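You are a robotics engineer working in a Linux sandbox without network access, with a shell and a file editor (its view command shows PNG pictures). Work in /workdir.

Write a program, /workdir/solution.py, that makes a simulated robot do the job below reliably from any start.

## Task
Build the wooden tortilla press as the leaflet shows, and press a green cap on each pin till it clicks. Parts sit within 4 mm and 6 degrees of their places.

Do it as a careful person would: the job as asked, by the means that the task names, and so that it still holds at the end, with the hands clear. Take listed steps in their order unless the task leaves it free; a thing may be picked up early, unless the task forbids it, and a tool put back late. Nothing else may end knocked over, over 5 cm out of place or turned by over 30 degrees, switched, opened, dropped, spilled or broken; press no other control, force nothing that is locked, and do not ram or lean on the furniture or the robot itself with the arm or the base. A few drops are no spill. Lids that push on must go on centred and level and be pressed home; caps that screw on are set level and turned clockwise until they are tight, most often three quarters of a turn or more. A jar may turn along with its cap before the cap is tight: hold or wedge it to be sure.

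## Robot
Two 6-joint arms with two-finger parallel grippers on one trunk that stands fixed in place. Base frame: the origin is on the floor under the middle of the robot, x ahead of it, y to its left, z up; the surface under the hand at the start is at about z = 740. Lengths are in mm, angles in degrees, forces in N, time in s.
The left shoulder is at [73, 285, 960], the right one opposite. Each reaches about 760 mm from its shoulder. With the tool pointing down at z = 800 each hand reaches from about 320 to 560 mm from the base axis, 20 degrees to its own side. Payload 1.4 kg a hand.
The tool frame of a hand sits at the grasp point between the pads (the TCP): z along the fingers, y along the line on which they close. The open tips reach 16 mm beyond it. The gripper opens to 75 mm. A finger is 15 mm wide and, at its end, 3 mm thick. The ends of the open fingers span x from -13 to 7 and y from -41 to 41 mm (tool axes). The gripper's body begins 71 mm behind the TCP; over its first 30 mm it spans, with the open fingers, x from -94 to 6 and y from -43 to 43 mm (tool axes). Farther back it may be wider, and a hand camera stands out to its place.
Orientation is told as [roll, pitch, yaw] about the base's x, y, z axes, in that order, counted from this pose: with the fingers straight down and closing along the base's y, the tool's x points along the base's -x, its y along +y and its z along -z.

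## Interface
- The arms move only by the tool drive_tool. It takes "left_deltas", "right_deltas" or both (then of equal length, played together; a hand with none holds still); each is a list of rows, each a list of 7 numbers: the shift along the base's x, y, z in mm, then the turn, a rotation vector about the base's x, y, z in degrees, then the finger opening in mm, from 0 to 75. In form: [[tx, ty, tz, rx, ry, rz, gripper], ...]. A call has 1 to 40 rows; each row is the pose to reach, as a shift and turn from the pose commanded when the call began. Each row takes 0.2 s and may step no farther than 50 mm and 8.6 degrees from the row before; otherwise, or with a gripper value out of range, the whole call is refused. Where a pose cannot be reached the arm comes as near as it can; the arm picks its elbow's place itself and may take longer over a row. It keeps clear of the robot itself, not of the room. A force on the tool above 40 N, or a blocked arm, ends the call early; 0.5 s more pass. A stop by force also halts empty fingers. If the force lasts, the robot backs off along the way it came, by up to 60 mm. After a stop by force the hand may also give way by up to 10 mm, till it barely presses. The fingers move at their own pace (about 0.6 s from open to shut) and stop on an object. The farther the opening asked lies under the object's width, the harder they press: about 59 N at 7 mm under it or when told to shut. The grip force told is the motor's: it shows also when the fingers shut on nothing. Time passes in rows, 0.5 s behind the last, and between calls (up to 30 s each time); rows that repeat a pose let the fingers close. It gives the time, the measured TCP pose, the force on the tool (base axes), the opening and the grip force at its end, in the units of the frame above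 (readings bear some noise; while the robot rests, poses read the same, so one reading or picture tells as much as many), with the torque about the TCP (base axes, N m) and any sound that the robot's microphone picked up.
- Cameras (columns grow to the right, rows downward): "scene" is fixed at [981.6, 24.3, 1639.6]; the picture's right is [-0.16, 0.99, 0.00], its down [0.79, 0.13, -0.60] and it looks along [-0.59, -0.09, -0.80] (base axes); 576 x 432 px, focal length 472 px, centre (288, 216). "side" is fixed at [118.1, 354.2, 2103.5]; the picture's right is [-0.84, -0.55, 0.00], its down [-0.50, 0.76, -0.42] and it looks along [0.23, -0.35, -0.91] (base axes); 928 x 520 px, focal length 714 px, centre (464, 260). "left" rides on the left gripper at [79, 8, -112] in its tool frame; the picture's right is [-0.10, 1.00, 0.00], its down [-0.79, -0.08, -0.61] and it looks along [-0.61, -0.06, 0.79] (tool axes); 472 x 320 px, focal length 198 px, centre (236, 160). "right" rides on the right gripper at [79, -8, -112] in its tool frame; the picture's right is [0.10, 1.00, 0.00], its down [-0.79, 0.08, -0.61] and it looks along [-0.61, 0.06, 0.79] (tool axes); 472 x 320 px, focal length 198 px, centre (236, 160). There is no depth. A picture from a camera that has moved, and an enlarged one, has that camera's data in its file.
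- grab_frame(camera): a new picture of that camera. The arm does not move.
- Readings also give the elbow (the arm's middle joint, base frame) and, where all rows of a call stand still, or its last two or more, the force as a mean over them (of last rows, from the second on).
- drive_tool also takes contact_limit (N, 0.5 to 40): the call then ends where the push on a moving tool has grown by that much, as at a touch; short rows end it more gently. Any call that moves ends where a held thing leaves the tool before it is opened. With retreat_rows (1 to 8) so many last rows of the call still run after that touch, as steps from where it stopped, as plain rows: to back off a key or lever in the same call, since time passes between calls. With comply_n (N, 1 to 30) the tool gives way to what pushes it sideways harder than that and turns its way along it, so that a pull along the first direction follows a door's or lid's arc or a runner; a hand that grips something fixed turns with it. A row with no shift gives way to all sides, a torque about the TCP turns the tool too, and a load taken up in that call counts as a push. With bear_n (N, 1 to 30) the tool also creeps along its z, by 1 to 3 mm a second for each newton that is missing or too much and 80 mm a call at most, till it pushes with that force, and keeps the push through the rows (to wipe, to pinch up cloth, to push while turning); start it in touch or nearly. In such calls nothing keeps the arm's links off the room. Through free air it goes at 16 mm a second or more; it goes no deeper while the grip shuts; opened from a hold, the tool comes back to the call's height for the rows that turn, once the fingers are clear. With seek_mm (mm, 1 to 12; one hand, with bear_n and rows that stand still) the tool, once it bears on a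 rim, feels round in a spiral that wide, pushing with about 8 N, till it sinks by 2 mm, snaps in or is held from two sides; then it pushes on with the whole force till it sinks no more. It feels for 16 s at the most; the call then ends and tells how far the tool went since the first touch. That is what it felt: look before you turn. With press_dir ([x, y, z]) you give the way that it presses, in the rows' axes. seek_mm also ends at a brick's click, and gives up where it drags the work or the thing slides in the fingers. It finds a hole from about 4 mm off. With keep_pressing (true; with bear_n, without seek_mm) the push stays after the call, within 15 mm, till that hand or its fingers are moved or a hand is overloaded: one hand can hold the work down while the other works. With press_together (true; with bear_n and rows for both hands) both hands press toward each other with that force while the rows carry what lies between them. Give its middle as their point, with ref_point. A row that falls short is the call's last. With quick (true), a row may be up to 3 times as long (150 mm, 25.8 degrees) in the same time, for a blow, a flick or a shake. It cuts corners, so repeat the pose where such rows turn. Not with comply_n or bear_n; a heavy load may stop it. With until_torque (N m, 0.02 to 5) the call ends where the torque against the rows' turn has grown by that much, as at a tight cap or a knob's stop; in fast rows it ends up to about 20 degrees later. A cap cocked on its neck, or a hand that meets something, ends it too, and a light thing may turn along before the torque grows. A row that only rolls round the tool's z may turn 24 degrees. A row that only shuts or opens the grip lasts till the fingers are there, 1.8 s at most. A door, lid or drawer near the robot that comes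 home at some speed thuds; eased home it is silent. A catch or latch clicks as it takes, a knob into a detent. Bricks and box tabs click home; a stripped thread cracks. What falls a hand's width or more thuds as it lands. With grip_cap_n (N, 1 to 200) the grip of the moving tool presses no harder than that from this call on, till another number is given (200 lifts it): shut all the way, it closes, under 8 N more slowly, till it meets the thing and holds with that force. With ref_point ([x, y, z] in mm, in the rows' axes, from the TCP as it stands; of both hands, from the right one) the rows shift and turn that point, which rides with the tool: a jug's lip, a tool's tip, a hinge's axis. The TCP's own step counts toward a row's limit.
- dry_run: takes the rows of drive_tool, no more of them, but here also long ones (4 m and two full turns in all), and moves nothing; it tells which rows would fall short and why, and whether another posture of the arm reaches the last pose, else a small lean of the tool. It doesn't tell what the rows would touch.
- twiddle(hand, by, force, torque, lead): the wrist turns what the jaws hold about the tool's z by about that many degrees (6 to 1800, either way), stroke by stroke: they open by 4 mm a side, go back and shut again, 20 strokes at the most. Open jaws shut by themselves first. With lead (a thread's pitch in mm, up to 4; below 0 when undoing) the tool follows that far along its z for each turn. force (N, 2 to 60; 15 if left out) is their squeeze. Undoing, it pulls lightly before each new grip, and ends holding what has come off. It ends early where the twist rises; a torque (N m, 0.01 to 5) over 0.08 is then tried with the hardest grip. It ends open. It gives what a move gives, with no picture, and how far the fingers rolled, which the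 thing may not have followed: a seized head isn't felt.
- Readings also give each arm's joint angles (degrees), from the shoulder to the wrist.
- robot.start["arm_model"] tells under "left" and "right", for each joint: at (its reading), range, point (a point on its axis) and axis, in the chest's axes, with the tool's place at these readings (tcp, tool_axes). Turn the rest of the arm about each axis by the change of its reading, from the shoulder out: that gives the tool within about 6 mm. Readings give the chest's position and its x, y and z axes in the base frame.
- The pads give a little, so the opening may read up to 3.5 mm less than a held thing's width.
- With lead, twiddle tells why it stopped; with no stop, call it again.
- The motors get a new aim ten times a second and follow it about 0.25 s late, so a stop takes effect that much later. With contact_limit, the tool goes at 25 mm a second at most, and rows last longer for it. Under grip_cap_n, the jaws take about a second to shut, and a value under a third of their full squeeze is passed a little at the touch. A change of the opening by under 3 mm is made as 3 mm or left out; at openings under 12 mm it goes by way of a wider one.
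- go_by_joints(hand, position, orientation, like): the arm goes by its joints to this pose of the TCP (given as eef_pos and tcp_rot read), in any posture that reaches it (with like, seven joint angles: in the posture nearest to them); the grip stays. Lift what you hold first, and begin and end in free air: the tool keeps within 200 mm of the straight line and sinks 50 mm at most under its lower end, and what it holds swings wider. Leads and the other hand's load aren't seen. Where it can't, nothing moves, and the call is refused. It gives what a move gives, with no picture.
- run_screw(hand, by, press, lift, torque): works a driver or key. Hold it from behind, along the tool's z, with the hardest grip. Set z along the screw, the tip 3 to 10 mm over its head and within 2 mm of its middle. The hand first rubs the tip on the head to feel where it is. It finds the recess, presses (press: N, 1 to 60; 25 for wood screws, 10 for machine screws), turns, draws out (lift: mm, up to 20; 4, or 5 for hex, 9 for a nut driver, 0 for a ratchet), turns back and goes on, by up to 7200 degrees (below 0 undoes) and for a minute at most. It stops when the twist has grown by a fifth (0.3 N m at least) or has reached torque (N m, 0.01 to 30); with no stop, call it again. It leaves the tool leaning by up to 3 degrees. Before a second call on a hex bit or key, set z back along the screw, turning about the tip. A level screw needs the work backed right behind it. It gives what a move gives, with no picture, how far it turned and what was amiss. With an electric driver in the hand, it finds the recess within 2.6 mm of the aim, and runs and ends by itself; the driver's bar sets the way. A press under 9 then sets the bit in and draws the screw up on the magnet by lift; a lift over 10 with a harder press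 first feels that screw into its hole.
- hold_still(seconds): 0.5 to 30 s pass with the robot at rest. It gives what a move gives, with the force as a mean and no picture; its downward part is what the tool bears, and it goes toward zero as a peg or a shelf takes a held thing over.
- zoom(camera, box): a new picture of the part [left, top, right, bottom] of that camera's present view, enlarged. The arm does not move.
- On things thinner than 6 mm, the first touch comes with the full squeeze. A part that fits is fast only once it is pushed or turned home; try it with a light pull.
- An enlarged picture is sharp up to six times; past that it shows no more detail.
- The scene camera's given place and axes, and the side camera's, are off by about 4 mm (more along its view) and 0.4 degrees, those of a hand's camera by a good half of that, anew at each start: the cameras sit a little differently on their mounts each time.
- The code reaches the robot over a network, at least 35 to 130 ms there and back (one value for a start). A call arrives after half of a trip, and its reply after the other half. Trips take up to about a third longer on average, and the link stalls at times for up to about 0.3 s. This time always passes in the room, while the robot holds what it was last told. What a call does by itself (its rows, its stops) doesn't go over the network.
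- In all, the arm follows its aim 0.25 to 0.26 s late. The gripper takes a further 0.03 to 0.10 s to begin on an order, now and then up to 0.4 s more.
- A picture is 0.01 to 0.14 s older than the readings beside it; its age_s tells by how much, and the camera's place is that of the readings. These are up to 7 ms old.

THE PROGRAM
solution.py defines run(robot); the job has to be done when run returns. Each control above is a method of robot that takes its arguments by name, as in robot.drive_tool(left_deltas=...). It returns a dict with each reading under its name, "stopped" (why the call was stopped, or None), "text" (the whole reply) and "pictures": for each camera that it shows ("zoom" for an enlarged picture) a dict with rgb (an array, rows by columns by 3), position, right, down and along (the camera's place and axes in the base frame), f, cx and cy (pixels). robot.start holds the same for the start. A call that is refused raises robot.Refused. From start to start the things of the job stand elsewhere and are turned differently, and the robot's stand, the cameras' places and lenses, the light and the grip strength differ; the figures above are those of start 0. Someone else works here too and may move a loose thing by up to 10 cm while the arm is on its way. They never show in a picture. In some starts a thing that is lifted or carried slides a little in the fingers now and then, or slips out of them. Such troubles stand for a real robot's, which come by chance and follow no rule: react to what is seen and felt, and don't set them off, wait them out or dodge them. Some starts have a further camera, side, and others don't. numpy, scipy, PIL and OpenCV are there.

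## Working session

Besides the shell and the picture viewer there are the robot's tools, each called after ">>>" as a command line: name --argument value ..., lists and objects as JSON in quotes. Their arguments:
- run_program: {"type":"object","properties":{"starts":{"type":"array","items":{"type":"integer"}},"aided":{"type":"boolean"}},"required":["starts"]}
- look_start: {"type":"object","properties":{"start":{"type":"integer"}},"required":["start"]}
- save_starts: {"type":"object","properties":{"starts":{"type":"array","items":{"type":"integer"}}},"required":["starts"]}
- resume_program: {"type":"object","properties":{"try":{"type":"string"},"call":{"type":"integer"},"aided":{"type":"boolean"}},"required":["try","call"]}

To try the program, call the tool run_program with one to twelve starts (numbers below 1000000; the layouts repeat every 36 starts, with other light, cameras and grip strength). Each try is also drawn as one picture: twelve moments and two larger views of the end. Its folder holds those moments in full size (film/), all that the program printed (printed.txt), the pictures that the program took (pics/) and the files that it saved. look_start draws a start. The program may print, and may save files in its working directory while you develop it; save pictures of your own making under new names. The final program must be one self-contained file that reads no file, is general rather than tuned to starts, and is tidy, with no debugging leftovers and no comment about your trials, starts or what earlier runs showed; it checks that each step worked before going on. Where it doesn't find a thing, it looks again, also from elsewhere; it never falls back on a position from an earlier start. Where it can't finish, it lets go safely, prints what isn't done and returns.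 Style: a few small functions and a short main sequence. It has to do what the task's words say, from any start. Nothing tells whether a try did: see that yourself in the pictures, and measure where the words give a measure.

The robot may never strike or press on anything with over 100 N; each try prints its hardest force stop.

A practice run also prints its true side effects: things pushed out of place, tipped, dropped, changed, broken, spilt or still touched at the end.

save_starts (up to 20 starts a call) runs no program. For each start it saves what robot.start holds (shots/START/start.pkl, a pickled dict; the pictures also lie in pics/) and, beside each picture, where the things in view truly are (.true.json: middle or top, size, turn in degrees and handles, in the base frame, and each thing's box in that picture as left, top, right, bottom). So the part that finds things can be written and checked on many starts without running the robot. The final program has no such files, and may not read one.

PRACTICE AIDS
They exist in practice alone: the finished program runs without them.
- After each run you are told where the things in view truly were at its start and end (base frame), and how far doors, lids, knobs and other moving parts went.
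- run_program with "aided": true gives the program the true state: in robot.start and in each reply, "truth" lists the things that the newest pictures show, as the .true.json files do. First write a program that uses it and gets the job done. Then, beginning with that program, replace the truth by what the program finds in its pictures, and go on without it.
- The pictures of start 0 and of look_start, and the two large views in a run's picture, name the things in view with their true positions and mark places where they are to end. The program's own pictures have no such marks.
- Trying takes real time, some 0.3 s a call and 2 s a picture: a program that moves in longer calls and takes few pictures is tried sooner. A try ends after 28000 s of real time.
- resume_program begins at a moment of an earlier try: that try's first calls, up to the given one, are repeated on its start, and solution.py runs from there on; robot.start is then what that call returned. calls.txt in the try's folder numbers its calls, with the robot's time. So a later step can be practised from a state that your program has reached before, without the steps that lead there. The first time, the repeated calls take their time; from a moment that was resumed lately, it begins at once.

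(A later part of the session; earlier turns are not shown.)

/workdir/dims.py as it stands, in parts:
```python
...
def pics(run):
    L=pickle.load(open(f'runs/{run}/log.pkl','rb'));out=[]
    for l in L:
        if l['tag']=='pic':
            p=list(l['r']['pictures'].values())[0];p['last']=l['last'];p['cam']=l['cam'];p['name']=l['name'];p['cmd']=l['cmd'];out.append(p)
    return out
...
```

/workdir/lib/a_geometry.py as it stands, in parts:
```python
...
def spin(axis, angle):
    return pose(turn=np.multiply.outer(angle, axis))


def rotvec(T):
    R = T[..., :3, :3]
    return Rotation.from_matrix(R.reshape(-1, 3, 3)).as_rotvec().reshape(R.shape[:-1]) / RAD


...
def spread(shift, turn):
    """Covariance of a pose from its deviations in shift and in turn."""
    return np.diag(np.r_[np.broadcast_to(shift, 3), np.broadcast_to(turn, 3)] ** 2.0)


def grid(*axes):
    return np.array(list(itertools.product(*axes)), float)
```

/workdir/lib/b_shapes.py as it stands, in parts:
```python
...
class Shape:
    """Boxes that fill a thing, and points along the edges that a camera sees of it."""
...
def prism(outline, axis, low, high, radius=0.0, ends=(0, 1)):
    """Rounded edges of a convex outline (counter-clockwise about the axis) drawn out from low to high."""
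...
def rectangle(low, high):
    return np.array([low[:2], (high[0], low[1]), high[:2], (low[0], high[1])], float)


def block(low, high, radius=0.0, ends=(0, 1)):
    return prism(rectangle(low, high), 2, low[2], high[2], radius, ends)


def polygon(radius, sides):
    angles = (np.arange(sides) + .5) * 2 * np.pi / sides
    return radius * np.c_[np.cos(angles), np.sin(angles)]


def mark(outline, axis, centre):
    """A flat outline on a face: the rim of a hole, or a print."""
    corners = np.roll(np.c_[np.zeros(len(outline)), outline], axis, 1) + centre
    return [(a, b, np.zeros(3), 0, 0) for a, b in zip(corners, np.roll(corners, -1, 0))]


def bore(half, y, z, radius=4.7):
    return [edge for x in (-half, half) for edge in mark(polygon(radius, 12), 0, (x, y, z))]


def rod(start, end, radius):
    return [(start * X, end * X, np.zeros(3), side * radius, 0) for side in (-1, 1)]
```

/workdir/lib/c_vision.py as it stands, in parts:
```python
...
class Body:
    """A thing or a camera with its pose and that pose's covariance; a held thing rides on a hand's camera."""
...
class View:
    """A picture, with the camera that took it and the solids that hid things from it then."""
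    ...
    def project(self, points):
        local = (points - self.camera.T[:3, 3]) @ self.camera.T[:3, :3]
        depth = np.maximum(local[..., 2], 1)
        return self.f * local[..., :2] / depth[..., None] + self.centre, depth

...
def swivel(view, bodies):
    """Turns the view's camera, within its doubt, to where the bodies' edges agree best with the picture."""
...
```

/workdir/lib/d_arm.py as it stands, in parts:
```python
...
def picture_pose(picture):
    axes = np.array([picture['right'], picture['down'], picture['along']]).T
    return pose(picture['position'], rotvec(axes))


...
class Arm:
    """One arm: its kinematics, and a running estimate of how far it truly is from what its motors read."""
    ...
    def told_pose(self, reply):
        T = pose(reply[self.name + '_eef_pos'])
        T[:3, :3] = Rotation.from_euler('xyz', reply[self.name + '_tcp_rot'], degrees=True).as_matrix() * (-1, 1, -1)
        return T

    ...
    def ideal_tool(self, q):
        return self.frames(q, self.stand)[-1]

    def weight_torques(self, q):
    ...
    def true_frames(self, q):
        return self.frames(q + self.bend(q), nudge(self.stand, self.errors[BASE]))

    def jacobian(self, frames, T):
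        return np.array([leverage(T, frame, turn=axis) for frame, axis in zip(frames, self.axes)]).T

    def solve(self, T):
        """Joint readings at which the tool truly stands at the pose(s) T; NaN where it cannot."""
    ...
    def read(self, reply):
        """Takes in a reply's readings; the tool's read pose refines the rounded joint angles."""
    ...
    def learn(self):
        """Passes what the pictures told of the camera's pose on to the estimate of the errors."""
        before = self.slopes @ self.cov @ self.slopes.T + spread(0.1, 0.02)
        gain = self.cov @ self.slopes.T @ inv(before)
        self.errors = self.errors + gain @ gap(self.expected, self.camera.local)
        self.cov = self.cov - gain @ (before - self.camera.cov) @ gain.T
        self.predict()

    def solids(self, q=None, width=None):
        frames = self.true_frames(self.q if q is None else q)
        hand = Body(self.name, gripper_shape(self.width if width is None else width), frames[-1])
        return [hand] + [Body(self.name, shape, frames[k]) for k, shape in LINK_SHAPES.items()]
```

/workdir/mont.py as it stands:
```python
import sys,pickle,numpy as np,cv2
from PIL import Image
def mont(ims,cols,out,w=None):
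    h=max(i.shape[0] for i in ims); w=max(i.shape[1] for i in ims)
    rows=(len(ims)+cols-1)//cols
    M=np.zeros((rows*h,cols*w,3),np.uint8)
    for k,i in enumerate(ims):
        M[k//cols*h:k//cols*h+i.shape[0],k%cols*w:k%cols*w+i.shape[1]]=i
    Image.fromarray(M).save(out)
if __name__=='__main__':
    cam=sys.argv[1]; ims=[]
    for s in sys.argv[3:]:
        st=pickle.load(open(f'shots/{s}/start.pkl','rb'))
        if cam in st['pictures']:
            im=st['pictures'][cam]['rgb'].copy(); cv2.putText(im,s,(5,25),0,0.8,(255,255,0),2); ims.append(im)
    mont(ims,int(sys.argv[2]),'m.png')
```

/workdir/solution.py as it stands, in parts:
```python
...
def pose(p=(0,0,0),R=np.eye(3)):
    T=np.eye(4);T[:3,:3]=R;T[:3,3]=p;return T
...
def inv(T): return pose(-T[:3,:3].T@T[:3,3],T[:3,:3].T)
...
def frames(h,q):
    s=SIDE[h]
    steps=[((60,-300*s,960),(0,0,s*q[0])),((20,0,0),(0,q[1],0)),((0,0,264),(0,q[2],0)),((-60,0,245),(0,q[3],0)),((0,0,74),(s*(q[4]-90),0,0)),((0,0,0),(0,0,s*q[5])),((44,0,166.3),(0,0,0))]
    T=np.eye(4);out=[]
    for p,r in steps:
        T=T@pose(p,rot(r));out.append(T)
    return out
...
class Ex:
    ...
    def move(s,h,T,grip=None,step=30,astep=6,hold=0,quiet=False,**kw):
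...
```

View /workdir/m.png

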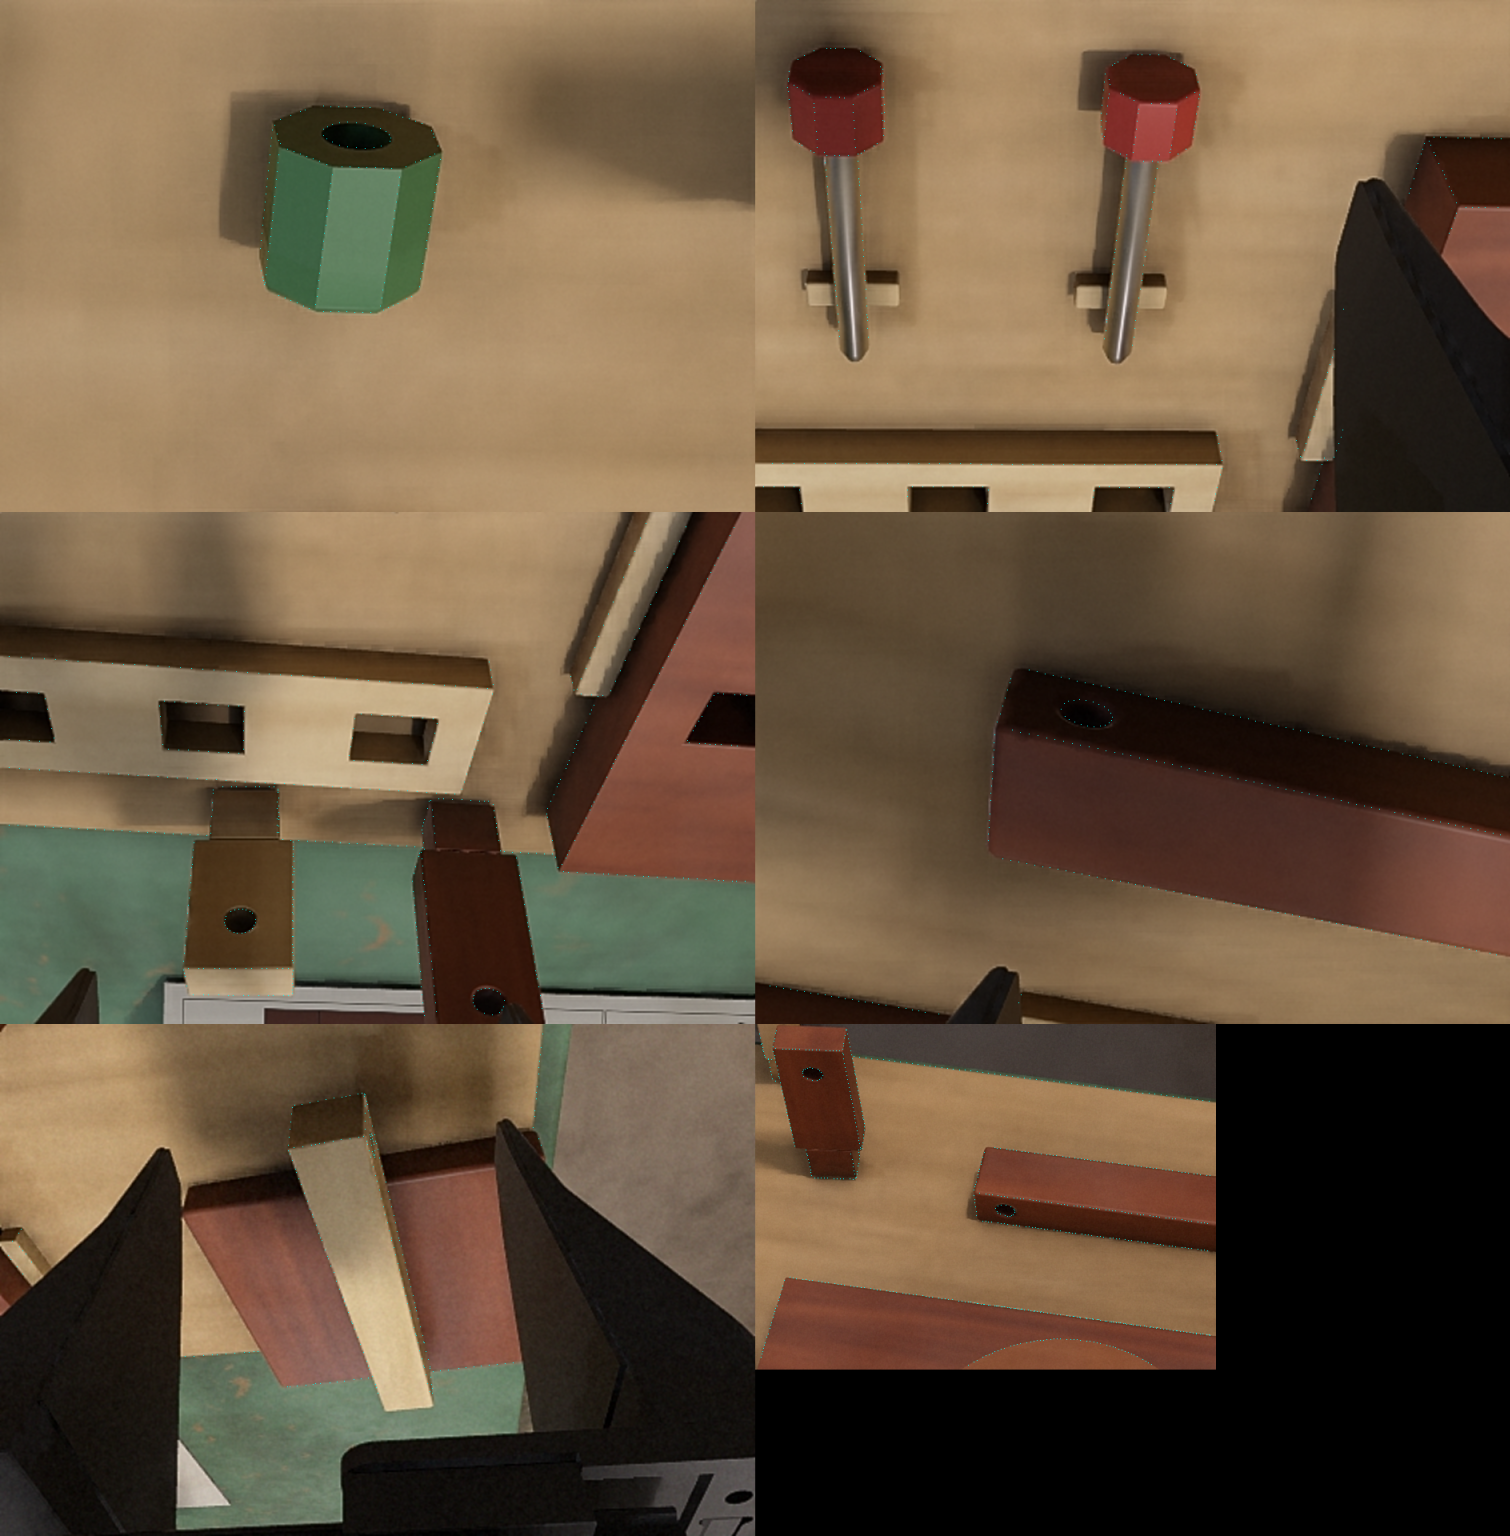

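```bash
cd /workdir && cat >> lib/b_shapes.py <<'EOF'
def bed_shape():
    box = (-80, -140, 0), (80, 140, 28)
    mortises = [edge for x, y in grid((-21.8, 21.8), (-112, 112))
                for edge in mark(rectangle((-7.3, -11.3), (7.3, 11.3)), 2, (x, y, 28))]
    return Shape([box], block(*box, 1) + mortises + mark(polygon(68, 48), 2, (0, 0, 28)))


def board_shape():
    plank = (-230, -400, -12), (100, 400, 0)
    blocks = [((27, -390, 0), (63, -175, 13.8)), ((81, -60, 0), (91, 60, 9.6)), ((-91, -60, 0), (-81, 60, 9.6)),
              ((-30, 141, 0), (30, 151, 9.6)), ((-30, -151, 0), (30, -141, 9.6))]
    edges = block(*plank, 1) + [edge for box in blocks for edge in block(*box, 0.2, ends=[1])]
    edges += [edge for y in (-200, -255, -310, -365)
              for edge in mark(rectangle((-7.8, -11.8), (7.8, 11.8)), 2, (45, y, 13.8))]
    rests = [((-33, y - 10, 0), (-27, y + 10, 6)) for y in (-210, -280)]
    return Shape([plank] + blocks + rests, edges, 3)


def post_shape(height):
    top, shoulder = height / 2, 23.8 - height / 2
    body, tenon = ((-6.9, -15.85, shoulder), (6.9, 15.85, top)), ((-6.9, -10.75, -top), (6.9, 10.75, shoulder))
    flush = lambda edge: edge[0][2] < shoulder + 1 and abs(edge[0][1] - edge[1][1]) > 20
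    edges = [edge for edge in block(*body, 0.7) if not flush(edge)] + block(*tenon, 0.7, ends=[0])
    return Shape([body, tenon], edges + bore(6.9, 0, top - 17.5))


def lid_shape():
    plate, batten = ((-80, -80, 0), (80, 80, 21.5)), ((-13.9, -72, 21.5), (13.9, 126.7, 46))
    return Shape([plate, batten], block(*plate, 3) + block(*batten, 0.5) + bore(13.9, 112, 33.6))


def lever_shape():
    box = (-14, -138.5, -12), (14, 138.5, 12)
    return Shape([box], block(*box, 2.2) + bore(14, -123.5, 0.4))


def pin_shape():
    edges = prism(polygon(10.9, 8), 0, -44, -28, 0.8) + rod(-27, 39, 3.85) + mark(polygon(2.2, 8), 0, (44, 0, 0))
    return Shape([((-44, -9, -9), (-28, 9, 9)), ((-28, -3.5, -3.5), (44, 3.5, 3.5))], edges, 1)


def cap_shape():
    edges = prism(polygon(10.9, 8), 0, -9.3, 9.3, 0.6) + mark(polygon(4.4, 12), 0, (-9.3, 0, 0))
    return Shape([((-9.3, -9, -9), (9.3, 9, 9))], edges, 1)


EOF
df -h /workdir | tail -1; du -sh runs/006_start0/*; head -5 runs/006_start0/calls.txt | cut -c1-300; ls runs/006_start0/pics | head -5
python3 - <<'EOF'
from dims import *
for s in (0,1,2,4):
    L=[l for l in pickle.load(open(f'runs/006_start{s}/log.pkl','rb')) if l['tag']=='move' and 'qc' in l]
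    st=pickle.load(open(f'shots/{s}/start.pkl','rb'))
    for h in('left','right'):
        a=Arm(h,st);R=[]
        for l in L:
            if l['h']!=h: continue
            q0=a.q;a.read(l['r']);R.append(np.r_[l['qc']-a.q,l['qc']-q0,a.weight_torques(a.q),l['r'][h+'_force'],l['r'][h+'_moment']])
        R=np.array(R);out=[]
        for j in range(6):
            k=abs(R[:,6+j])>4;A=np.c_[np.sign(R[k,6+j]),np.ones(k.sum()),R[k,12+j],np.sign(R[k,6+j])*abs(R[k,12+j])];c=np.linalg.lstsq(A[:,:3],R[k,j],rcond=None)[0]
            out.append(f'{c[0]:.2f},{c[1]:+.2f},{c[2]:+.2f}±{(R[k,j]-A[:,:3]@c).std():.2f}')
        print(s,h[0],' | '.join(out))
EOF
```

```text
/dev/vda        252G  2.0G   80G   3% /
4.0K	runs/006_start0/calls.txt
2.9M	runs/006_start0/film
1.5M	runs/006_start0/film.png
54M	runs/006_start0/log.pkl
30M	runs/006_start0/pics
8.0K	runs/006_start0/printed.txt
8.0K	runs/006_start0/solution.py
1 3.6 s drive_tool
2 5.1 s drive_tool
3 5.2 s grab_frame
4 5.2 s zoom
5 5.3 s zoom
000_left.json
000_left.png
000_right.json
000_right.png
000_scene.json
0 l 0.16,-0.01,+0.00±0.16 | 1.29,+0.46,-0.05±0.35 | 0.79,-2.09,+0.32±0.41 | 0.81,-0.00,+0.05±0.37 | 0.76,+0.02,-0.39±0.17 | 0.62,+0.01,+0.00±0.24
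0 r 0.19,+0.01,+0.00±0.16 | 0.97,+0.24,-0.02±0.27 | 0.90,+0.47,-0.09±0.22 | 0.87,-0.20,+0.07±0.31 | 0.69,+0.08,-0.58±0.24 | 0.69,+0.14,-0.00±0.21
1 l 0.25,-0.04,+0.00±0.26 | 1.08,+0.23,-0.02±0.36 | 0.74,-2.59,+0.42±0.51 | 0.70,-0.04,+0.14±0.36 | 0.64,+0.01,-0.86±0.18 | 0.64,-0.14,-0.00±0.26
1 r 0.16,+0.01,+0.00±0.26 | 0.98,+0.24,-0.02±0.37 | 0.74,+1.54,-0.30±0.53 | 0.86,-0.10,+0.14±0.38 | 0.62,+0.00,-1.08±0.18 | 0.70,+0.02,-0.00±0.27
2 l 0.08,+0.08,+0.00±0.24 | 1.20,+0.82,-0.09±0.29 | 0.88,+2.20,-0.43±0.38 | 0.66,-0.10,+0.13±0.31 | 0.68,-0.00,-0.85±0.14 | 0.74,-0.04,-0.00±0.18
2 r 0.32,-0.04,+0.00±0.22 | 1.02,+0.22,-0.03±0.36 | 0.83,+0.96,-0.18±0.44 | 0.85,-0.29,+0.38±0.42 | 0.65,+0.08,-1.05±0.21 | 0.82,+0.07,-0.00±0.21
4 l 0.08,+0.11,+0.00±0.19 | 0.90,+0.24,-0.02±0.38 | 0.91,-2.11,+0.35±0.39 | 0.77,+0.17,-0.45±0.29 | 0.82,+0.06,-0.30±0.14 | 0.58,+0.05,+0.00±0.17
4 r 0.17,+0.01,+0.00±0.23 | 1.33,+0.95,-0.10±0.26 | 0.78,-0.20,+0.02±0.40 | 0.90,-0.01,-0.10±0.39 | 0.65,-0.07,-0.93±0.12 | 0.72,+0.00,+0.00±0.30
```

```bash
cd /workdir && cat > lib/e_rig.py <<'EOF'
# ---------------------------------------------------------------- driving and looking

class Rig:
    """The robot with its two arms, its fixed cameras, and the things that it knows of."""

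    def __init__(self, robot):
        self.robot, self.heard = robot, ''
        self.left, self.right = self.arms = [Arm(name, robot.start) for name in ('left', 'right')]
        self.lenses = robot.start['pictures']
        self.fixed = [Body(name, None, picture_pose(picture), spread(4, 0.4))
                      for name, picture in self.lenses.items() if name not in ('left', 'right')]
        self.landmarks, self.parts = [], []

    def other(self, arm):
        return self.left if arm is self.right else self.right

    def take(self, reply):
        self.heard += reply['text']
        for arm in self.arms:
            arm.read(reply)
        return reply

    def drive(self, paths, **options):
        """Plays lists of joint aims, one for each arm that is to move."""
        length = max(map(len, paths.values()))
        for first in range(0, length, 40):
            rows = {}
            for arm, path in paths.items():
                aims = np.array(path)[np.minimum(np.arange(first, min(first + 40, length)), len(path) - 1)]
                start, poses = arm.ideal_tool(arm.aim), arm.ideal_tool(aims)
                rows[arm.name + '_deltas'] = np.c_[poses[:, :3, 3] - start[:3, 3], rotvec(poses @ inv(start)),
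                                                   np.full(len(aims), arm.grip)].tolist()
                arm.aim = aims[-1]
            reply = self.take(self.robot.drive_tool(**rows, **options))
        return reply

    def snap(self, camera, point=None, span=None):
        """A view from the camera; with a span, enlarged to show about that many mm around the point."""
        own = [arm for arm in self.arms if arm.camera is camera]
        blockers = [body for arm in self.arms for body in arm.solids()[:1 if arm in own else None]]
        if span is None:
            return View(self.robot.grab_frame(camera=camera.name)['pictures'][camera.name], camera, blockers)
        whole = View(self.lenses[camera.name], camera)
        pixel, depth = whole.project(point)
        half = whole.size / 2 * np.clip(span * whole.f / depth / whole.size[1], 1 / 6, 1)
        pixel = np.clip(pixel, half, whole.size - half)
        box = np.round(np.r_[pixel - half, pixel + half]).tolist()
        return View(self.robot.zoom(camera=camera.name, box=box)['pictures']['zoom'], camera, blockers)


def steps(arm, start, end, shift=35, turn=7):
    """Joint aims from start to end, at most that many mm and degrees apart."""
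    poses = arm.ideal_tool(np.linspace(start, end, 9))
    moves = gap(poses[:-1], poses[1:])
    count = np.ceil(8 * max(norm(moves[:, :3], axis=1).max() / shift, norm(moves[:, 3:], axis=1).max() / turn, 1e-3))
    return list(np.linspace(start, end, int(count) + 1)[1:])


EOF
cat > devlog.py <<'EOF'
import pickle as _pickle
class _Logged:
    def __init__(s,r):
        s._r=r;s.start=r.start;s.Refused=r.Refused;s._f=open('log.pk','wb');_pickle.dump(s._pack(r.start),s._f)
    def _pack(s,d):
        d=dict(d)
        if d.get('pictures'): d['pictures']={k:dict(p,rgb=cv2.imencode('.png',p['rgb'],[cv2.IMWRITE_PNG_COMPRESSION,1])[1]) for k,p in d['pictures'].items()}
        return d
    def __getattr__(s,n):
        def call(**k):
            try: r=getattr(s._r,n)(**k)
            except s._r.Refused as e:
                _pickle.dump((n,k,str(e)),s._f);s._f.flush();raise
            _pickle.dump((n,k,s._pack(r)),s._f);s._f.flush();return r
        return call
_notes=[None]
def note(*a):
    if _notes[0] is None: _notes[0]=open(globals().get('NOTES','notes.txt'),'w')
    with np.printoptions(precision=2,suppress=True,linewidth=250): print(*[round(float(x),2) if isinstance(x,(float,np.floating)) else x for x in a],file=_notes[0],flush=True)
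_run=run
def run(robot): _run(robot if hasattr(robot,'replaying') else _Logged(robot))
EOF
cat > xa.py <<'EOF'
def truth(robot,name): return [t for t in robot.start['truth'] if t['name']==name]
def down(p,turn=(0,0,0)): return pose(p,turn)@spin(Y,180)
def extra(r): return [l for l in r['text'].split('\n') if not l.startswith(('left_','right_','chest','time'))]
def fix(rig,arm):
    v=rig.snap(arm.camera);W=rig.landmarks
    if np.sqrt(np.diag(arm.camera.cov))[3:].max()>0.8:
        swivel(v,W);arm.camera.cov=spread(12,1.5);fit([v],W,[arm.camera]);arm.camera.cov=spread(3,.5);r=fit([v],W,[arm.camera],doubts=(.5,.1))
        arm.camera.cov=inv(inv(arm.camera.cov)+inv(arm.slopes@arm.cov@arm.slopes.T))
    else: r=fit([v],W,[arm.camera])
    g=gap(arm.expected,arm.camera.local);arm.learn();return g
def run(robot):
    rig=Rig(robot);B=pose(np.array(truth(robot,'press bed')[0]['centre'])-(0,0,14))
    rig.landmarks=[Body('bed',bed_shape(),B),Body('board',board_shape(),B)]
    park=np.array([-25,-10,100,70,90,0.]);a=rig.left
    rig.drive({x:steps(x,x.aim,park) for x in rig.arms})
    def go(q,**k): return rig.drive({a:steps(a,a.aim,q,**k)})
    rng=np.random.default_rng(1)
    for i in range(14):
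        T=down(B[:3,3]+(rng.uniform(-90,-20),rng.uniform(90,200),rng.uniform(130,170)),(rng.uniform(-15,15),rng.uniform(-30,-10),rng.uniform(-40,10)));q=a.solve(T)
        d=np.sign(q-a.q);near=q-d*np.minimum(abs(q-a.q),1.5)
        path=steps(a,a.aim,near+d*FRICTION)+[near+d*FRICTION]+list(np.linspace(near,q,[2,3,5][i%3])[1:]+d*FRICTION)
        rig.drive({a:path});note('arrive',i%3,(q-a.q)*d,'lag',(a.aim-a.q)*d)
        for k in range(3):
            e=q-a.q;aim=np.where(abs(e)>0.08,q+np.sign(e)*FRICTION,a.aim);q0=a.q
            rig.drive({a:[aim,aim]});note('    ',e,'->',q-a.q,'lag',a.aim-a.q)
        note('   fix',fix(rig,a))
    a.grip=0
    P=B[:3,3]+(-40,60,28+17)
    go(a.solve(down(P+(0,0,30),(0,-15,0))));fix(rig,a)
    for dz in (10,0,-5,-10,-15,-20,-25,-30,-20,-10,0,10):
        r=go(a.solve(down(P+(0,0,dz),(0,-15,0))),shift=5);T=a.told_pose(r)
        J=a.jacobian(a.frames(a.q,a.stand),pose(T[:3,3]));tau=J[:3].T@r['left_force']/RAD/1000+J[3:].T@r['left_moment']
        note(dz,'lag',a.aim-a.q,'F',r['left_force'],r['left_moment'],'tau',tau,r['stopped']);note('     z',a.tool[:3,3]-P,fix(rig,a))
    q=a.solve(down(P+(0,0,-30),(0,-15,0)))
    r=rig.drive({a:steps(a,a.aim,q,shift=4)},contact_limit=6);note(r['stopped'],extra(r),r['left_eef_pos'],r['left_force'],a.tool[:3,3]-P)
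    for dz in (0,0,5,5,10):
        r=rig.take(robot.drive_tool(left_deltas=[[0,0,dz,0,0,0,0]]));note(dz,r['left_eef_pos'],r['left_force'],a.q)
    r=rig.take(robot.drive_tool(left_deltas=[[0,0,0,0,0,0,0]]*8,bear_n=12));note(extra(r),r['left_eef_pos'],r['left_force'],r['time'],a.q)
    for dz in (0,0,5,5,10,20):
        r=rig.take(robot.drive_tool(left_deltas=[[0,0,dz,0,0,0,0]]));note(dz,r['left_eef_pos'],r['left_force'],a.q)
EOF
cat lib/[a-e]_*.py xa.py devlog.py > solution.py
```

```text
(no output)
```

>>> run_program --starts '[0]' --aided true

```text
start 0: the program crashed; ended at 31 s after 26 calls; force stops 0; side effects: none; picture: runs/009_start0/film.png
truly, at the start (base frame, mm): short post middle [323.0, -274.0, 789.0], turned -169.0 degrees; short post middle [625.0, -337.0, 789.0], turned -86.0 degrees; tall post middle [381.0, -235.0, 802.0], turned -84.0 degrees; tall post middle [625.0, -265.0, 802.0], turned 90.0 degrees; press lid middle [545.0, 231.0, 775.0], turned 5.0 degrees; press lever middle [387.0, -24.0, 764.0], turned -90.0 degrees; hinge pin middle [485.0, -305.0, 762.0], turned -90.0 degrees; hinge pin middle [485.0, -375.0, 762.0], turned -90.0 degrees; pin cap middle [386.0, -305.0, 762.0], turned -90.0 degrees; pin cap middle [386.0, -375.0, 762.0], turned -90.0 degrees; tortilla press work board middle [477.0, -95.0, 753.0], turned -90.0 degrees; press bed middle [542.0, -95.0, 766.0], turned -90.0 degrees; folded teal t-shirt middle [463.0, -668.0, 771.0], turned -89.0 degrees; folded white t-shirt middle [461.0, -665.0, 750.0], turned -91.0 degrees
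truly, at the end (base frame, mm): short post middle [323.0, -274.0, 789.0], turned -169.0 degrees; short post middle [625.0, -337.0, 789.0], turned -86.0 degrees; tall post middle [381.0, -235.0, 802.0], turned -84.0 degrees; tall post middle [625.0, -265.0, 802.0], turned 90.0 degrees; press lid middle [545.0, 231.0, 775.0], turned 5.0 degrees; press lever middle [387.0, -24.0, 764.0], turned -90.0 degrees; hinge pin middle [485.0, -305.0, 762.0], turned -90.0 degrees; hinge pin middle [485.0, -375.0, 762.0], turned -90.0 degrees; pin cap middle [386.0, -305.0, 762.0], turned -90.0 degrees; pin cap middle [386.0, -375.0, 762.0], turned -90.0 degrees; press bed middle [542.0, -95.0, 766.0], turned -90.0 degrees; tortilla press work board middle [477.0, -95.0, 753.0], turned -90.0 degrees; leaflet middle [831.0, -162.0, 873.0], turned -89.0 degrees; folded teal t-shirt middle [463.0, -668.0, 771.0], turned -89.0 degrees; folded white t-shirt middle [461.0, -665.0, 750.0], turned -91.0 degrees
  r = _umath_linalg.det(a, signature=signature)
Traceback (most recent call last):
  File "solution.py", line 621, in run
    def run(robot): _run(robot if hasattr(robot,'replaying') else _Logged(robot))
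                    ~~~~^^^^^^^^^^^^^^^^^^^^^^^^^^^^^^^^^^^^^^^^^^^^^^^^^^^^^^^^^
  File "solution.py", line 581, in run
    path=steps(a,a.aim,near+d*FRICTION)+[near+d*FRICTION]+list(np.linspace(near,q,[2,3,5][i%3])[1:]+d*FRICTION)
         ~~~~~^^^^^^^^^^^^^^^^^^^^^^^^^
  File "solution.py", line 556, in steps
    moves = gap(poses[:-1], poses[1:])
  File "solution.py", line 47, in gap
    return np.concatenate([D[..., :3, 3], rotvec(D)], -1)
                                          ~~~~~~^^^
  File "solution.py", line 41, in rotvec
    return Rotation.from_matrix(R.reshape(-1, 3, 3)).as_rotvec().reshape(R.shape[:-1]) / RAD
           ~~~~~~~~~~~~~~~~~~~~^^^^^^^^^^^^^^^^^^^^^
  File "scipy/spatial/transform/_rotation.pyx", line 1159, in scipy.spatial.transform._rotation.Rotation.from_matrix
numpy.linalg.LinAlgError: SVD did not converge
```

```bash
cd /workdir && cat $(ls -d runs/* | tail -1)/notes.txt | cut -c1-260 | awk 'NR<=40 || NR>70'
```

```text
arrive 0 [ 0.16  0.39  0.18  0.16  0.43 -0.05] lag [0.46 1.49 1.18 0.86 1.13 0.65]
     [ 0.16  0.39 -0.18 -0.16  0.43 -0.05] -> [ 0.12  0.28 -0.09  0.02  0.15 -0.17] lag [ 0.42  1.38 -1.09 -0.68  0.85  0.53]
     [ 0.12  0.28 -0.09  0.02  0.15 -0.17] -> [ 0.1   0.18  0.04  0.65 -0.05  0.33] lag [ 0.4   1.28 -0.96 -0.05  0.65 -0.37]
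     [ 0.1   0.18  0.04  0.65 -0.05  0.33] -> [ 0.09  0.1   0.1   0.31 -0.07 -0.08] lag [ 0.39  1.2  -0.9   1.01  0.63  0.62]
   fix [14.29 -1.36  3.81  2.56 -2.48  1.52]
arrive 1 [-0.03  0.19 -0.07  0.11  0.09 -0.02] lag [0.27 1.29 0.93 0.81 0.79 0.68]
     [ 0.03  0.19  0.07  0.11 -0.09 -0.02] -> [ 0.05  0.16  0.16 -0.1   0.13 -0.13] lag [-0.25  1.26 -0.84  0.6  -0.57  0.57]
     [ 0.05  0.16  0.16 -0.1   0.13 -0.13] -> [ 0.06  0.06 -1.23  0.57 -0.11  0.15] lag [-0.24  1.16 -0.23 -0.13  0.59 -0.55]
     [ 0.06  0.06 -1.23  0.57 -0.11  0.15] -> [ 0.05 -0.06  0.56 -0.06  0.02 -0.26] lag [-0.25  1.04 -0.44  0.64 -0.68  0.44]
   fix [-2.7  -1.58 -0.23  0.25 -0.06  0.44]
arrive 2 [ 0.18  0.77  0.17  0.48 -0.01 -0.03] lag [0.48 1.87 1.17 1.18 0.69 0.67]
     [ 0.18 -0.77  0.17 -0.48 -0.01  0.03] -> [ 0.18 -0.33 -0.65  0.14  0.    0.55] lag [ 0.48 -1.43  0.35 -0.56  0.7  -0.15]
     [ 0.18 -0.33 -0.65  0.14  0.    0.55] -> [ 0.15 -0.31 -0.17  0.03 -0.18 -0.14] lag [ 0.45 -1.41 -1.17  0.73  0.52  0.56]
     [ 0.15 -0.31 -0.17  0.03 -0.18 -0.14] -> [ 0.12 -0.29  0.46 -0.36 -0.    0.14] lag [ 0.42 -1.39 -0.54  0.34 -0.7  -0.56]
   fix [ 0.01 -1.49  0.07  0.28  0.08  0.01]
arrive 0 [-0.1   0.46  0.41  0.49 -0.26  0.03] lag [0.2  1.56 1.41 1.19 0.44 0.73]
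     [-0.1   0.46 -0.41  0.49  0.26  0.03] -> [ 0.17  0.21 -0.09 -0.02 -0.   -0.18] lag [-0.13  1.31 -1.09  0.68  0.7   0.52]
     [ 0.17  0.21 -0.09 -0.02 -0.   -0.18] -> [-0.14  0.16  0.07 -0.1  -0.24  0.28] lag [ 0.16  1.26 -0.93  0.6   0.46 -0.42]
     [-0.14  0.16  0.07 -0.1  -0.24  0.28] -> [ 0.17  0.04  0.37 -0.03  0.05 -0.19] lag [-0.13  1.14 -0.63 -0.73 -0.65  0.51]
   fix [ 0.59 -0.26 -0.23  0.06  0.07  0.26]
arrive 1 [-0.02  0.12 -0.26  0.34 -0.16 -0.22] lag [0.28 1.22 0.74 1.04 0.54 0.48]
     [ 0.02 -0.12 -0.26 -0.34 -0.16  0.22] -> [ 0.07 -0.05  0.23 -0.04  0.35  0.02] lag [-0.23 -1.15 -0.77 -0.74 -0.35  0.72]
     [ 0.07 -0.05  0.23 -0.04  0.35  0.02] -> [ 0.07 -0.06 -0.18 -0.03 -0.08 -0.35] lag [-0.23 -1.16  0.82 -0.73  0.62  0.35]
     [ 0.07 -0.06 -0.18 -0.03 -0.08 -0.35] -> [ 0.11 -0.07 -0.09  0.15 -0.05  0.42] lag [-0.19 -1.17 -1.09 -0.55  0.65 -0.28]
   fix [-1.26 -0.48 -0.36  0.07 -0.13 -0.05]
```

```bash
cd /workdir && python3 - <<'EOF'
s=open('xa.py').read()
i=s.index("    for i in range(14):");j=s.index("    a.grip=0")
s=s[:i]+'''    for i in range(16):
        while True:
            T=down(B[:3,3]+(rng.uniform(-90,-20),rng.uniform(90,200),rng.uniform(130,170)),(rng.uniform(-15,15),rng.uniform(-30,-10),rng.uniform(-40,10)));q=a.solve(T)
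            if not np.isnan(q).any() and q[2]>35: break
        d=np.sign(q-a.q);near=q-d*np.minimum(abs(q-a.q),1.5)
        path=steps(a,a.aim,near+d*FRICTION)+[near+d*FRICTION]+list(np.linspace(near,q,4)[1:]+d*FRICTION)
        rig.drive({a:path});tip=pose((0,0,60));out=[]
        for k in range(6):
            m=gap(a.tool@tip,T@tip);out.append(f'{norm(m[:2]):.1f}/{m[2]:+.1f}')
            J=a.jacobian(a.true_frames(a.q),a.tool@tip);e=np.linalg.solve(J,m);w=np.array([1,1,.4,1,1,1])
            use=(abs(e)>np.array([.15,.3,.3,0,0,0]))
            e=np.zeros(6);e[use]=np.linalg.lstsq(J[:,use]*w[:,None],m*w,rcond=None)[0];s=np.sign(e)
            aim=np.where(abs(e)>0.07,a.q+e+s*np.maximum([.6,.8][i%2]*FRICTION,s*(a.aim-a.q)),a.aim);q0=a.q
            rig.drive({a:list(np.linspace(a.aim,aim,[3,6][i//2%2])[1:])})
            if i<4: note('    ',e,'->',a.q-q0,'lag',a.aim-a.q)
        note(i%2,i//2%2,*out)
        if i<8: fix(rig,a)
'''+s[j:]
open('xa.py','w').write(s)
EOF
cat lib/[a-e]_*.py xa.py devlog.py > solution.py
```

```text
(no output)
```

>>> run_program --starts '[0]' --aided true

```text
start 0: the program crashed; ended at 163 s after 121 calls; force stops 0; side effects: none; picture: runs/010_start0/film.png
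truly, at the start (base frame, mm): short post middle [323.0, -274.0, 789.0], turned -169.0 degrees; short post middle [625.0, -337.0, 789.0], turned -86.0 degrees; tall post middle [381.0, -235.0, 802.0], turned -84.0 degrees; tall post middle [625.0, -265.0, 802.0], turned 90.0 degrees; press lid middle [545.0, 231.0, 775.0], turned 5.0 degrees; press lever middle [387.0, -24.0, 764.0], turned -90.0 degrees; hinge pin middle [485.0, -305.0, 762.0], turned -90.0 degrees; hinge pin middle [485.0, -375.0, 762.0], turned -90.0 degrees; pin cap middle [386.0, -305.0, 762.0], turned -90.0 degrees; pin cap middle [386.0, -375.0, 762.0], turned -90.0 degrees; tortilla press work board middle [477.0, -95.0, 753.0], turned -90.0 degrees; press bed middle [542.0, -95.0, 766.0], turned -90.0 degrees; folded teal t-shirt middle [463.0, -668.0, 771.0], turned -89.0 degrees; folded white t-shirt middle [461.0, -665.0, 750.0], turned -91.0 degrees
truly, at the end (base frame, mm): short post middle [323.0, -274.0, 789.0], turned -169.0 degrees; short post middle [625.0, -337.0, 789.0], turned -86.0 degrees; tall post middle [381.0, -235.0, 802.0], turned -84.0 degrees; tall post middle [625.0, -265.0, 802.0], turned 90.0 degrees; press lid middle [545.0, 231.0, 775.0], turned 5.0 degrees; press lever middle [387.0, -24.0, 764.0], turned -90.0 degrees; hinge pin middle [485.0, -305.0, 762.0], turned -90.0 degrees; hinge pin middle [485.0, -375.0, 762.0], turned -90.0 degrees; pin cap middle [386.0, -305.0, 762.0], turned -90.0 degrees; pin cap middle [386.0, -375.0, 762.0], turned -90.0 degrees; press bed middle [542.0, -95.0, 766.0], turned -90.0 degrees; tortilla press work board middle [477.0, -95.0, 753.0], turned -90.0 degrees; leaflet middle [831.0, -162.0, 873.0], turned -89.0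 degrees; folded teal t-shirt middle [463.0, -668.0, 771.0], turned -89.0 degrees; folded white t-shirt middle [461.0, -665.0, 750.0], turned -91.0 degrees
  r = _umath_linalg.det(a, signature=signature)
Traceback (most recent call last):
  File "solution.py", line 629, in run
    def run(robot): _run(robot if hasattr(robot,'replaying') else _Logged(robot))
                    ~~~~^^^^^^^^^^^^^^^^^^^^^^^^^^^^^^^^^^^^^^^^^^^^^^^^^^^^^^^^^
  File "solution.py", line 597, in run
    go(a.solve(down(P+(0,0,30),(0,-15,0))));fix(rig,a)
    ~~^^^^^^^^^^^^^^^^^^^^^^^^^^^^^^^^^^^^^
  File "solution.py", line 576, in go
    def go(q,**k): return rig.drive({a:steps(a,a.aim,q,**k)})
                                       ~~~~~^^^^^^^^^^^^^^^
  File "solution.py", line 556, in steps
    moves = gap(poses[:-1], poses[1:])
  File "solution.py", line 47, in gap
    return np.concatenate([D[..., :3, 3], rotvec(D)], -1)
                                          ~~~~~~^^^
  File "solution.py", line 41, in rotvec
    return Rotation.from_matrix(R.reshape(-1, 3, 3)).as_rotvec().reshape(R.shape[:-1]) / RAD
           ~~~~~~~~~~~~~~~~~~~~^^^^^^^^^^^^^^^^^^^^^
  File "scipy/spatial/transform/_rotation.pyx", line 1159, in scipy.spatial.transform._rotation.Rotation.from_matrix
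numpy.linalg.LinAlgError: SVD did not converge
```

```bash
cd /workdir && cat $(ls -d runs/* | tail -1)/notes.txt | cut -c1-330
```

```text
     [ 0.    0.    0.   -0.1  -0.09 -0.05] -> [ 0.03  0.01 -0.01 -0.91  0.08  0.28] lag [ 0.31  1.17 -0.8  -0.29 -0.58  0.35]
     [ 0.    0.    0.    0.84 -0.11 -0.31] -> [ 0.01  0.   -0.    0.39 -0.1  -0.08] lag [ 0.3   1.17 -0.79  0.87 -0.59 -0.65]
     [ 0.    0.    0.    0.46  0.02 -0.22] -> [-0.02  0.   -0.02  0.57 -0.03 -0.19] lag [ 0.32  1.17 -0.77  0.76 -0.57 -0.68]
     [ 0.    0.    0.   -0.09 -0.   -0.04] -> [ 0.    0.18 -0.22  0.   -0.   -0.05] lag [ 0.32  0.99 -0.56 -0.52 -0.56 -0.63]
     [ 0.    0.    0.25 -0.29  0.13 -0.01] -> [ 0.04  0.01  0.52 -0.5   0.1  -0.32] lag [ 0.27  0.98  0.33 -0.31  0.45 -0.31]
     [ 0.    0.    0.   -0.17  0.21  0.29] -> [-0.03 -0.02  0.09 -0.31 -0.01  0.13] lag [ 0.31  1.    0.24 -0.27  0.68  0.58]
0 0 0.6/+1.3 4.3/+0.7 2.4/+1.0 0.4/+1.4 0.3/+0.9 1.1/-0.9
     [-0.17  0.69 -0.69  0.54 -0.13 -0.08] -> [-0.19  0.79 -0.8   0.6  -0.28 -0.1 ] lag [-0.45  1.7  -1.6   1.19 -0.68 -0.54]
     [ 0.    0.    0.   -0.02  0.1   0.01] -> [-0.07  0.43 -0.88  0.6   0.19 -0.28] lag [-0.38  1.27 -0.71  0.6   0.47 -0.26]
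     [ 0.   -0.52  1.01 -0.66 -0.23  0.25] -> [-0.02  0.05  0.46 -0.13 -0.09  0.11] lag [-0.35 -1.46  1.34 -1.1  -0.7   0.71]
     [ 0.   -0.58  0.54 -0.54 -0.2   0.13] -> [-0.01  0.    1.01 -0.67 -0.1   0.46] lag [-0.34 -2.04  0.87 -0.97 -0.8   0.38]
     [ 0.   -0.59 -0.45  0.12 -0.13 -0.34] -> [ 0.01 -0.45 -1.2   0.48 -0.25 -0.48] lag [-0.36 -2.18 -0.05  0.19 -0.68 -0.42]
     [ 0.    0.    0.48 -0.18  0.15  0.14] -> [-0.04 -0.54  0.81 -0.38  0.25  0.11] lag [-0.32 -1.64  0.47 -0.36  0.45  0.6 ]
1 0 2.2/+2.4 0.4/-0.3 1.2/-0.1 2.4/-2.2 5.1/-6.2 2.2/+1.9
     [ 0.26 -0.59  0.   -0.31  0.03  0.01] -> [ 0.14 -0.32  0.01 -0.21  0.28 -0.28] lag [ 0.43 -1.82  0.7  -0.86  0.44 -0.38]
     [ 0.    0.    0.   -0.4  -0.45  0.21] -> [ 0.06 -0.35  0.32 -0.65 -0.22  0.31] lag [ 0.37 -1.47  0.38 -0.62 -0.65  0.31]
     [ 0.    0.   -0.21  0.44 -0.16 -0.06] -> [ 0.   -0.03 -0.02  0.3  -0.27  0.06] lag [ 0.36 -1.44 -0.79  0.56 -0.53  0.25]
     [ 0.    0.   -0.14  0.09  0.12 -0.12] -> [ 0.    0.01 -0.09  0.21  0.11 -0.08] lag [ 0.36 -1.45 -0.83  0.44  0.43 -0.46]
     [ 0.    0.   -0.06 -0.11  0.02 -0.04] -> [ 0.03 -0.05 -0.02 -0.04  0.06  0.01] lag [ 0.33 -1.4  -0.81 -0.49  0.37 -0.47]
     [ 0.    0.3  -0.47  0.33  0.03 -0.01] -> [ 0.    0.11 -0.1  -0.01 -0.05  0.  ] lag [ 0.33  0.85 -1.18  0.76  0.42 -0.47]
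0 1 5.2/-3.7 3.0/-1.7 0.7/-0.7 0.9/-0.2 1.1/+0.1 0.4/+0.5
     [ 0.    0.    0.    0.2   0.14 -0.01] -> [ 0.01  0.12 -0.43  0.64  0.2   0.18] lag [ 0.29  1.19 -0.84  0.55  0.51  0.51]
     [ 0.    0.    0.    0.02 -0.06 -0.17] -> [ 0.03  0.03 -0.09  0.07  0.15 -0.09] lag [ 0.27  1.16 -0.75  0.48  0.35 -0.64]
     [ 0.    0.    0.    0.04 -0.16 -0.06] -> [ 0.    0.12 -0.22  0.14 -0.19 -0.42] lag [ 0.27  1.04 -0.53  0.33 -0.53 -0.22]
     [ 0.    0.    0.52 -0.6   0.11  0.31] -> [ 0.02  0.02  0.61 -0.42  0.22  0.22] lag [ 0.24  1.02  0.71 -0.74  0.44  0.65]
     [ 0.    0.    0.   -0.35 -0.06  0.13] -> [ 0.   -0.01  0.29 -0.6  -0.    0.1 ] lag [ 0.24  1.03  0.42 -0.48  0.44  0.68]
     [ 0.    0.   -0.4   0.41 -0.07  0.04] -> [ 0.    0.04 -0.33  0.26  0.    0.  ] lag [ 0.23  0.99 -0.86  0.71  0.44  0.68]
1 1 1.2/+1.2 0.3/+2.1 0.7/+2.1 0.3/+2.2 1.9/-0.4 0.7/-1.6
0 0 6.2/-3.7 3.9/-2.7 1.4/+1.1 0.6/+0.4 2.0/-1.8 0.6/-1.7
1 0 4.1/-4.1 2.4/+0.5 2.5/-0.0 0.6/-0.8 0.9/-0.8 0.0/-1.1
0 1 2.4/+3.0 1.0/+4.7 0.6/+2.7 2.0/-1.5 4.2/-7.0 1.2/-1.7
1 1 6.2/-3.6 1.9/-1.9 1.5/-0.4 0.5/-0.1 2.7/+0.3 0.4/+0.0
0 0 3.7/+0.1 0.3/-0.1 0.5/-0.1 0.8/+0.8 1.0/+1.1 1.9/+0.2
1 0 2.2/+2.2 0.8/-0.2 2.1/-1.4 0.8/-1.9 0.3/-3.3 0.6/-2.1
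0 1 3.4/+3.1 1.0/+1.0 2.9/-2.4 1.4/-1.9 3.5/-2.6 2.0/-3.1
1 1 5.3/+4.4 4.1/-1.2 3.4/-4.2 7.1/-5.1 1.2/+0.3 0.9/-0.3
0 0 7.9/-7.3 0.4/+1.3 1.2/+1.2 1.0/+1.2 0.4/+1.5 0.3/+1.6
1 0 3.8/+0.8 0.7/-0.2 4.4/-3.8 0.7/-1.9 0.7/-1.0 1.8/-0.5
0 1 1.9/+2.0 1.1/+2.4 0.7/+3.1 2.4/-1.5 2.5/-1.8 1.1/-2.3
1 1 8.8/-7.8 2.5/-1.2 1.7/+0.2 1.3/+1.1 1.7/+3.4 1.6/+0.9
```

```bash
cd /workdir && cat > logtools.py <<'EOF'
import pickle,cv2,glob,numpy as np
def _unpack(d):
    if isinstance(d,dict) and d.get('pictures'): d['pictures']={k:dict(p,rgb=cv2.imdecode(p['rgb'],1)) for k,p in d['pictures'].items()}
    return d
def folder(run): return sorted(glob.glob(f'runs/{run}*'))[-1]
def readlog(run):
    f=open(folder(run)+'/log.pk','rb');start=_unpack(pickle.load(f));L=[]
    while True:
        try: n,k,r=pickle.load(f)
        except (EOFError,pickle.UnpicklingError): break
        L.append((n,k,r))
    return start,L
class EndOfLog(BaseException): pass
class Replay:
    replaying=True
    class Refused(Exception): pass
    def __init__(s,run,upto=None): s.start,s.L=readlog(run);s.i=0;s.upto=upto or len(s.L)
    def __getattr__(s,n):
        def call(**k):
            if s.i>=s.upto: raise EndOfLog(s.i)
            m,kk,r=s.L[s.i];s.i+=1
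            if m!=n or kk.get('camera')!=k.get('camera'): raise EndOfLog(f'diverged at {s.i}: {m} vs {n}')
            if isinstance(r,str): raise s.Refused(r)
            return _unpack(dict(r))
        return call
EOF
cat > an6.py <<'EOF'
from dims import *
from logtools import *
st,L=readlog('010');a=Arm('left',st);C=a.ideal_tool(a.aim);print('init gap',gap(C,a.told_pose(st)));R=[]
for n,k,r in L:
    if n!='drive_tool': continue
    d=np.array(k['left_deltas'][-1]);C=pose(C[:3,3]+d[:3])@pose(turn=d[3:6])@pose(turn=rotvec(C));a.read(r);aim=a.solve(C);T=a.told_pose(r)
    J=a.jacobian(a.frames(a.q,a.stand),pose(T[:3,3]));J[:3]/=RAD*1000;w=np.r_[r['left_force'],r['left_moment']]
    R.append(dict(q=a.q,lag=aim-a.q,J=J,w=w,tau=J.T@w,g=a.weight_torques(a.q)))
lag,tau,q=(np.array([r[k] for r in R]) for k in('lag','tau','q'))
for j in range(6):
    A=np.c_[lag,np.ones(len(lag))];c=np.linalg.lstsq(A,tau[:,j],rcond=None)[0];print(j,c/RAD,(tau[:,j]-A@c).std().round(3),tau[:,j].std().round(2))
for r in R[1:15]: print(r['q'].round(1),r['lag'],-r['tau']/RAD/np.array([80,80,80,10,10,10]),r['w'])
EOF
python3 an6.py | cut -c1-220
```

```text
Traceback (most recent call last):
  File "/workdir/an6.py", line 3, in <module>
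    st,L=readlog('010');a=Arm('left',st);C=a.ideal_tool(a.aim);print('init gap',gap(C,a.told_pose(st)));R=[]
         ~~~~~~~^^^^^^^
  File "/workdir/logtools.py", line 7, in readlog
    f=open(folder(run)+'/log.pk','rb');start=_unpack(pickle.load(f));L=[]
FileNotFoundError: [Errno 2] No such file or directory: 'runs/010_start0/log.pk'
```

```bash
cd /workdir && ls -la runs/010_start0 runs/009_start0; cat runs/010_start0/printed.txt | head -5
```

```text
runs/009_start0:
total 1352
drwxr-xr-x  4 agent agent    4096 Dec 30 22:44 .
drwxr-xr-x 13 agent agent    4096 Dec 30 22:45 ..
-rw-r--r--  1 agent agent     533 Jan  1  1970 calls.txt
drwxr-xr-x  2 agent agent    4096 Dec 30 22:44 film
-rw-r--r--  1 agent agent 1322177 Jan  1  1970 film.png
-rw-r--r--  1 agent agent    2530 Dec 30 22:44 notes.txt
drwxr-xr-x  2 agent agent    4096 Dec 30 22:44 pics
-rw-r--r--  1 agent agent    1912 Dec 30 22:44 printed.txt
-rw-r--r--  1 agent agent   30971 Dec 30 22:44 solution.py

runs/010_start0:
total 1472
drwxr-xr-x  4 agent agent    4096 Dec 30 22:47 .
drwxr-xr-x 13 agent agent    4096 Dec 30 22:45 ..
-rw-r--r--  1 agent agent    2593 Jan  1  1970 calls.txt
drwxr-xr-x  2 agent agent    4096 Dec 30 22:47 film
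-rw-r--r--  1 agent agent 1445207 Jan  1  1970 film.png
-rw-r--r--  1 agent agent    3952 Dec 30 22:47 notes.txt
drwxr-xr-x  2 agent agent    4096 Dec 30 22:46 pics
-rw-r--r--  1 agent agent    2019 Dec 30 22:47 printed.txt
-rw-r--r--  1 agent agent   31464 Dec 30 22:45 solution.py
numpy/linalg/_linalg.py:2431: RuntimeWarning: invalid value encountered in det
  r = _umath_linalg.det(a, signature=signature)
Traceback (most recent call last):
```

```bash
cd /workdir && ls runs/008_start0/pics | tr '\n' ' '; python3 - <<'EOF'
from dims import *
P=pics('008_start0');import glob
for p,f in zip(P,sorted(glob.glob('runs/008_start0/pics/*.png'))[4:]): print(f[-16:],(cv2.imread(f)[...,::-1]==p['rgb']).all(),end=' ')
EOF
cat runs/008_start0/pics/00[45]_*.json | head -c 900
```

```text
000_left.json 000_left.png 000_right.json 000_right.png 000_scene.json 000_scene.png 000_side.json 000_side.png 005_left.json 005_left.png 006_zoom.json 006_zoom.png 007_zoom.json 007_zoom.png 010_left.json 010_left.png 011_zoom.json 011_zoom.png 012_zoom.json 012_zoom.png 013_zoom.json 013_zoom.png 015_side.json 015_side.png 016_zoom.json 016_zoom.png 017_zoom.json 017_zoom.png 018_zoom.json 018_zoom.png 019_scene.json 019_scene.png 020_zoom.json 020_zoom.png 021_zoom.json 021_zoom.png 022_zoom.json 022_zoom.png ics/005_left.png True ics/006_zoom.png True ics/007_zoom.png True ics/010_left.png True ics/011_zoom.png True ics/012_zoom.png True ics/013_zoom.png True ics/015_side.png True ics/016_zoom.png True ics/017_zoom.png True ics/018_zoom.png True cs/019_scene.png True ics/020_zoom.png True ics/021_zoom.png True ics/022_zoom.png True {"position": [299.7, 239.3, 966.2], "right": [0.104, 0.9945, 0.0088], "down": [0.6583, -0.0755, 0.7489], "along": [0.7455, -0.0721, -0.6625], "f": 197.9, "cx": 236.0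, "cy": 160.0, "age_s": 0.124}
```

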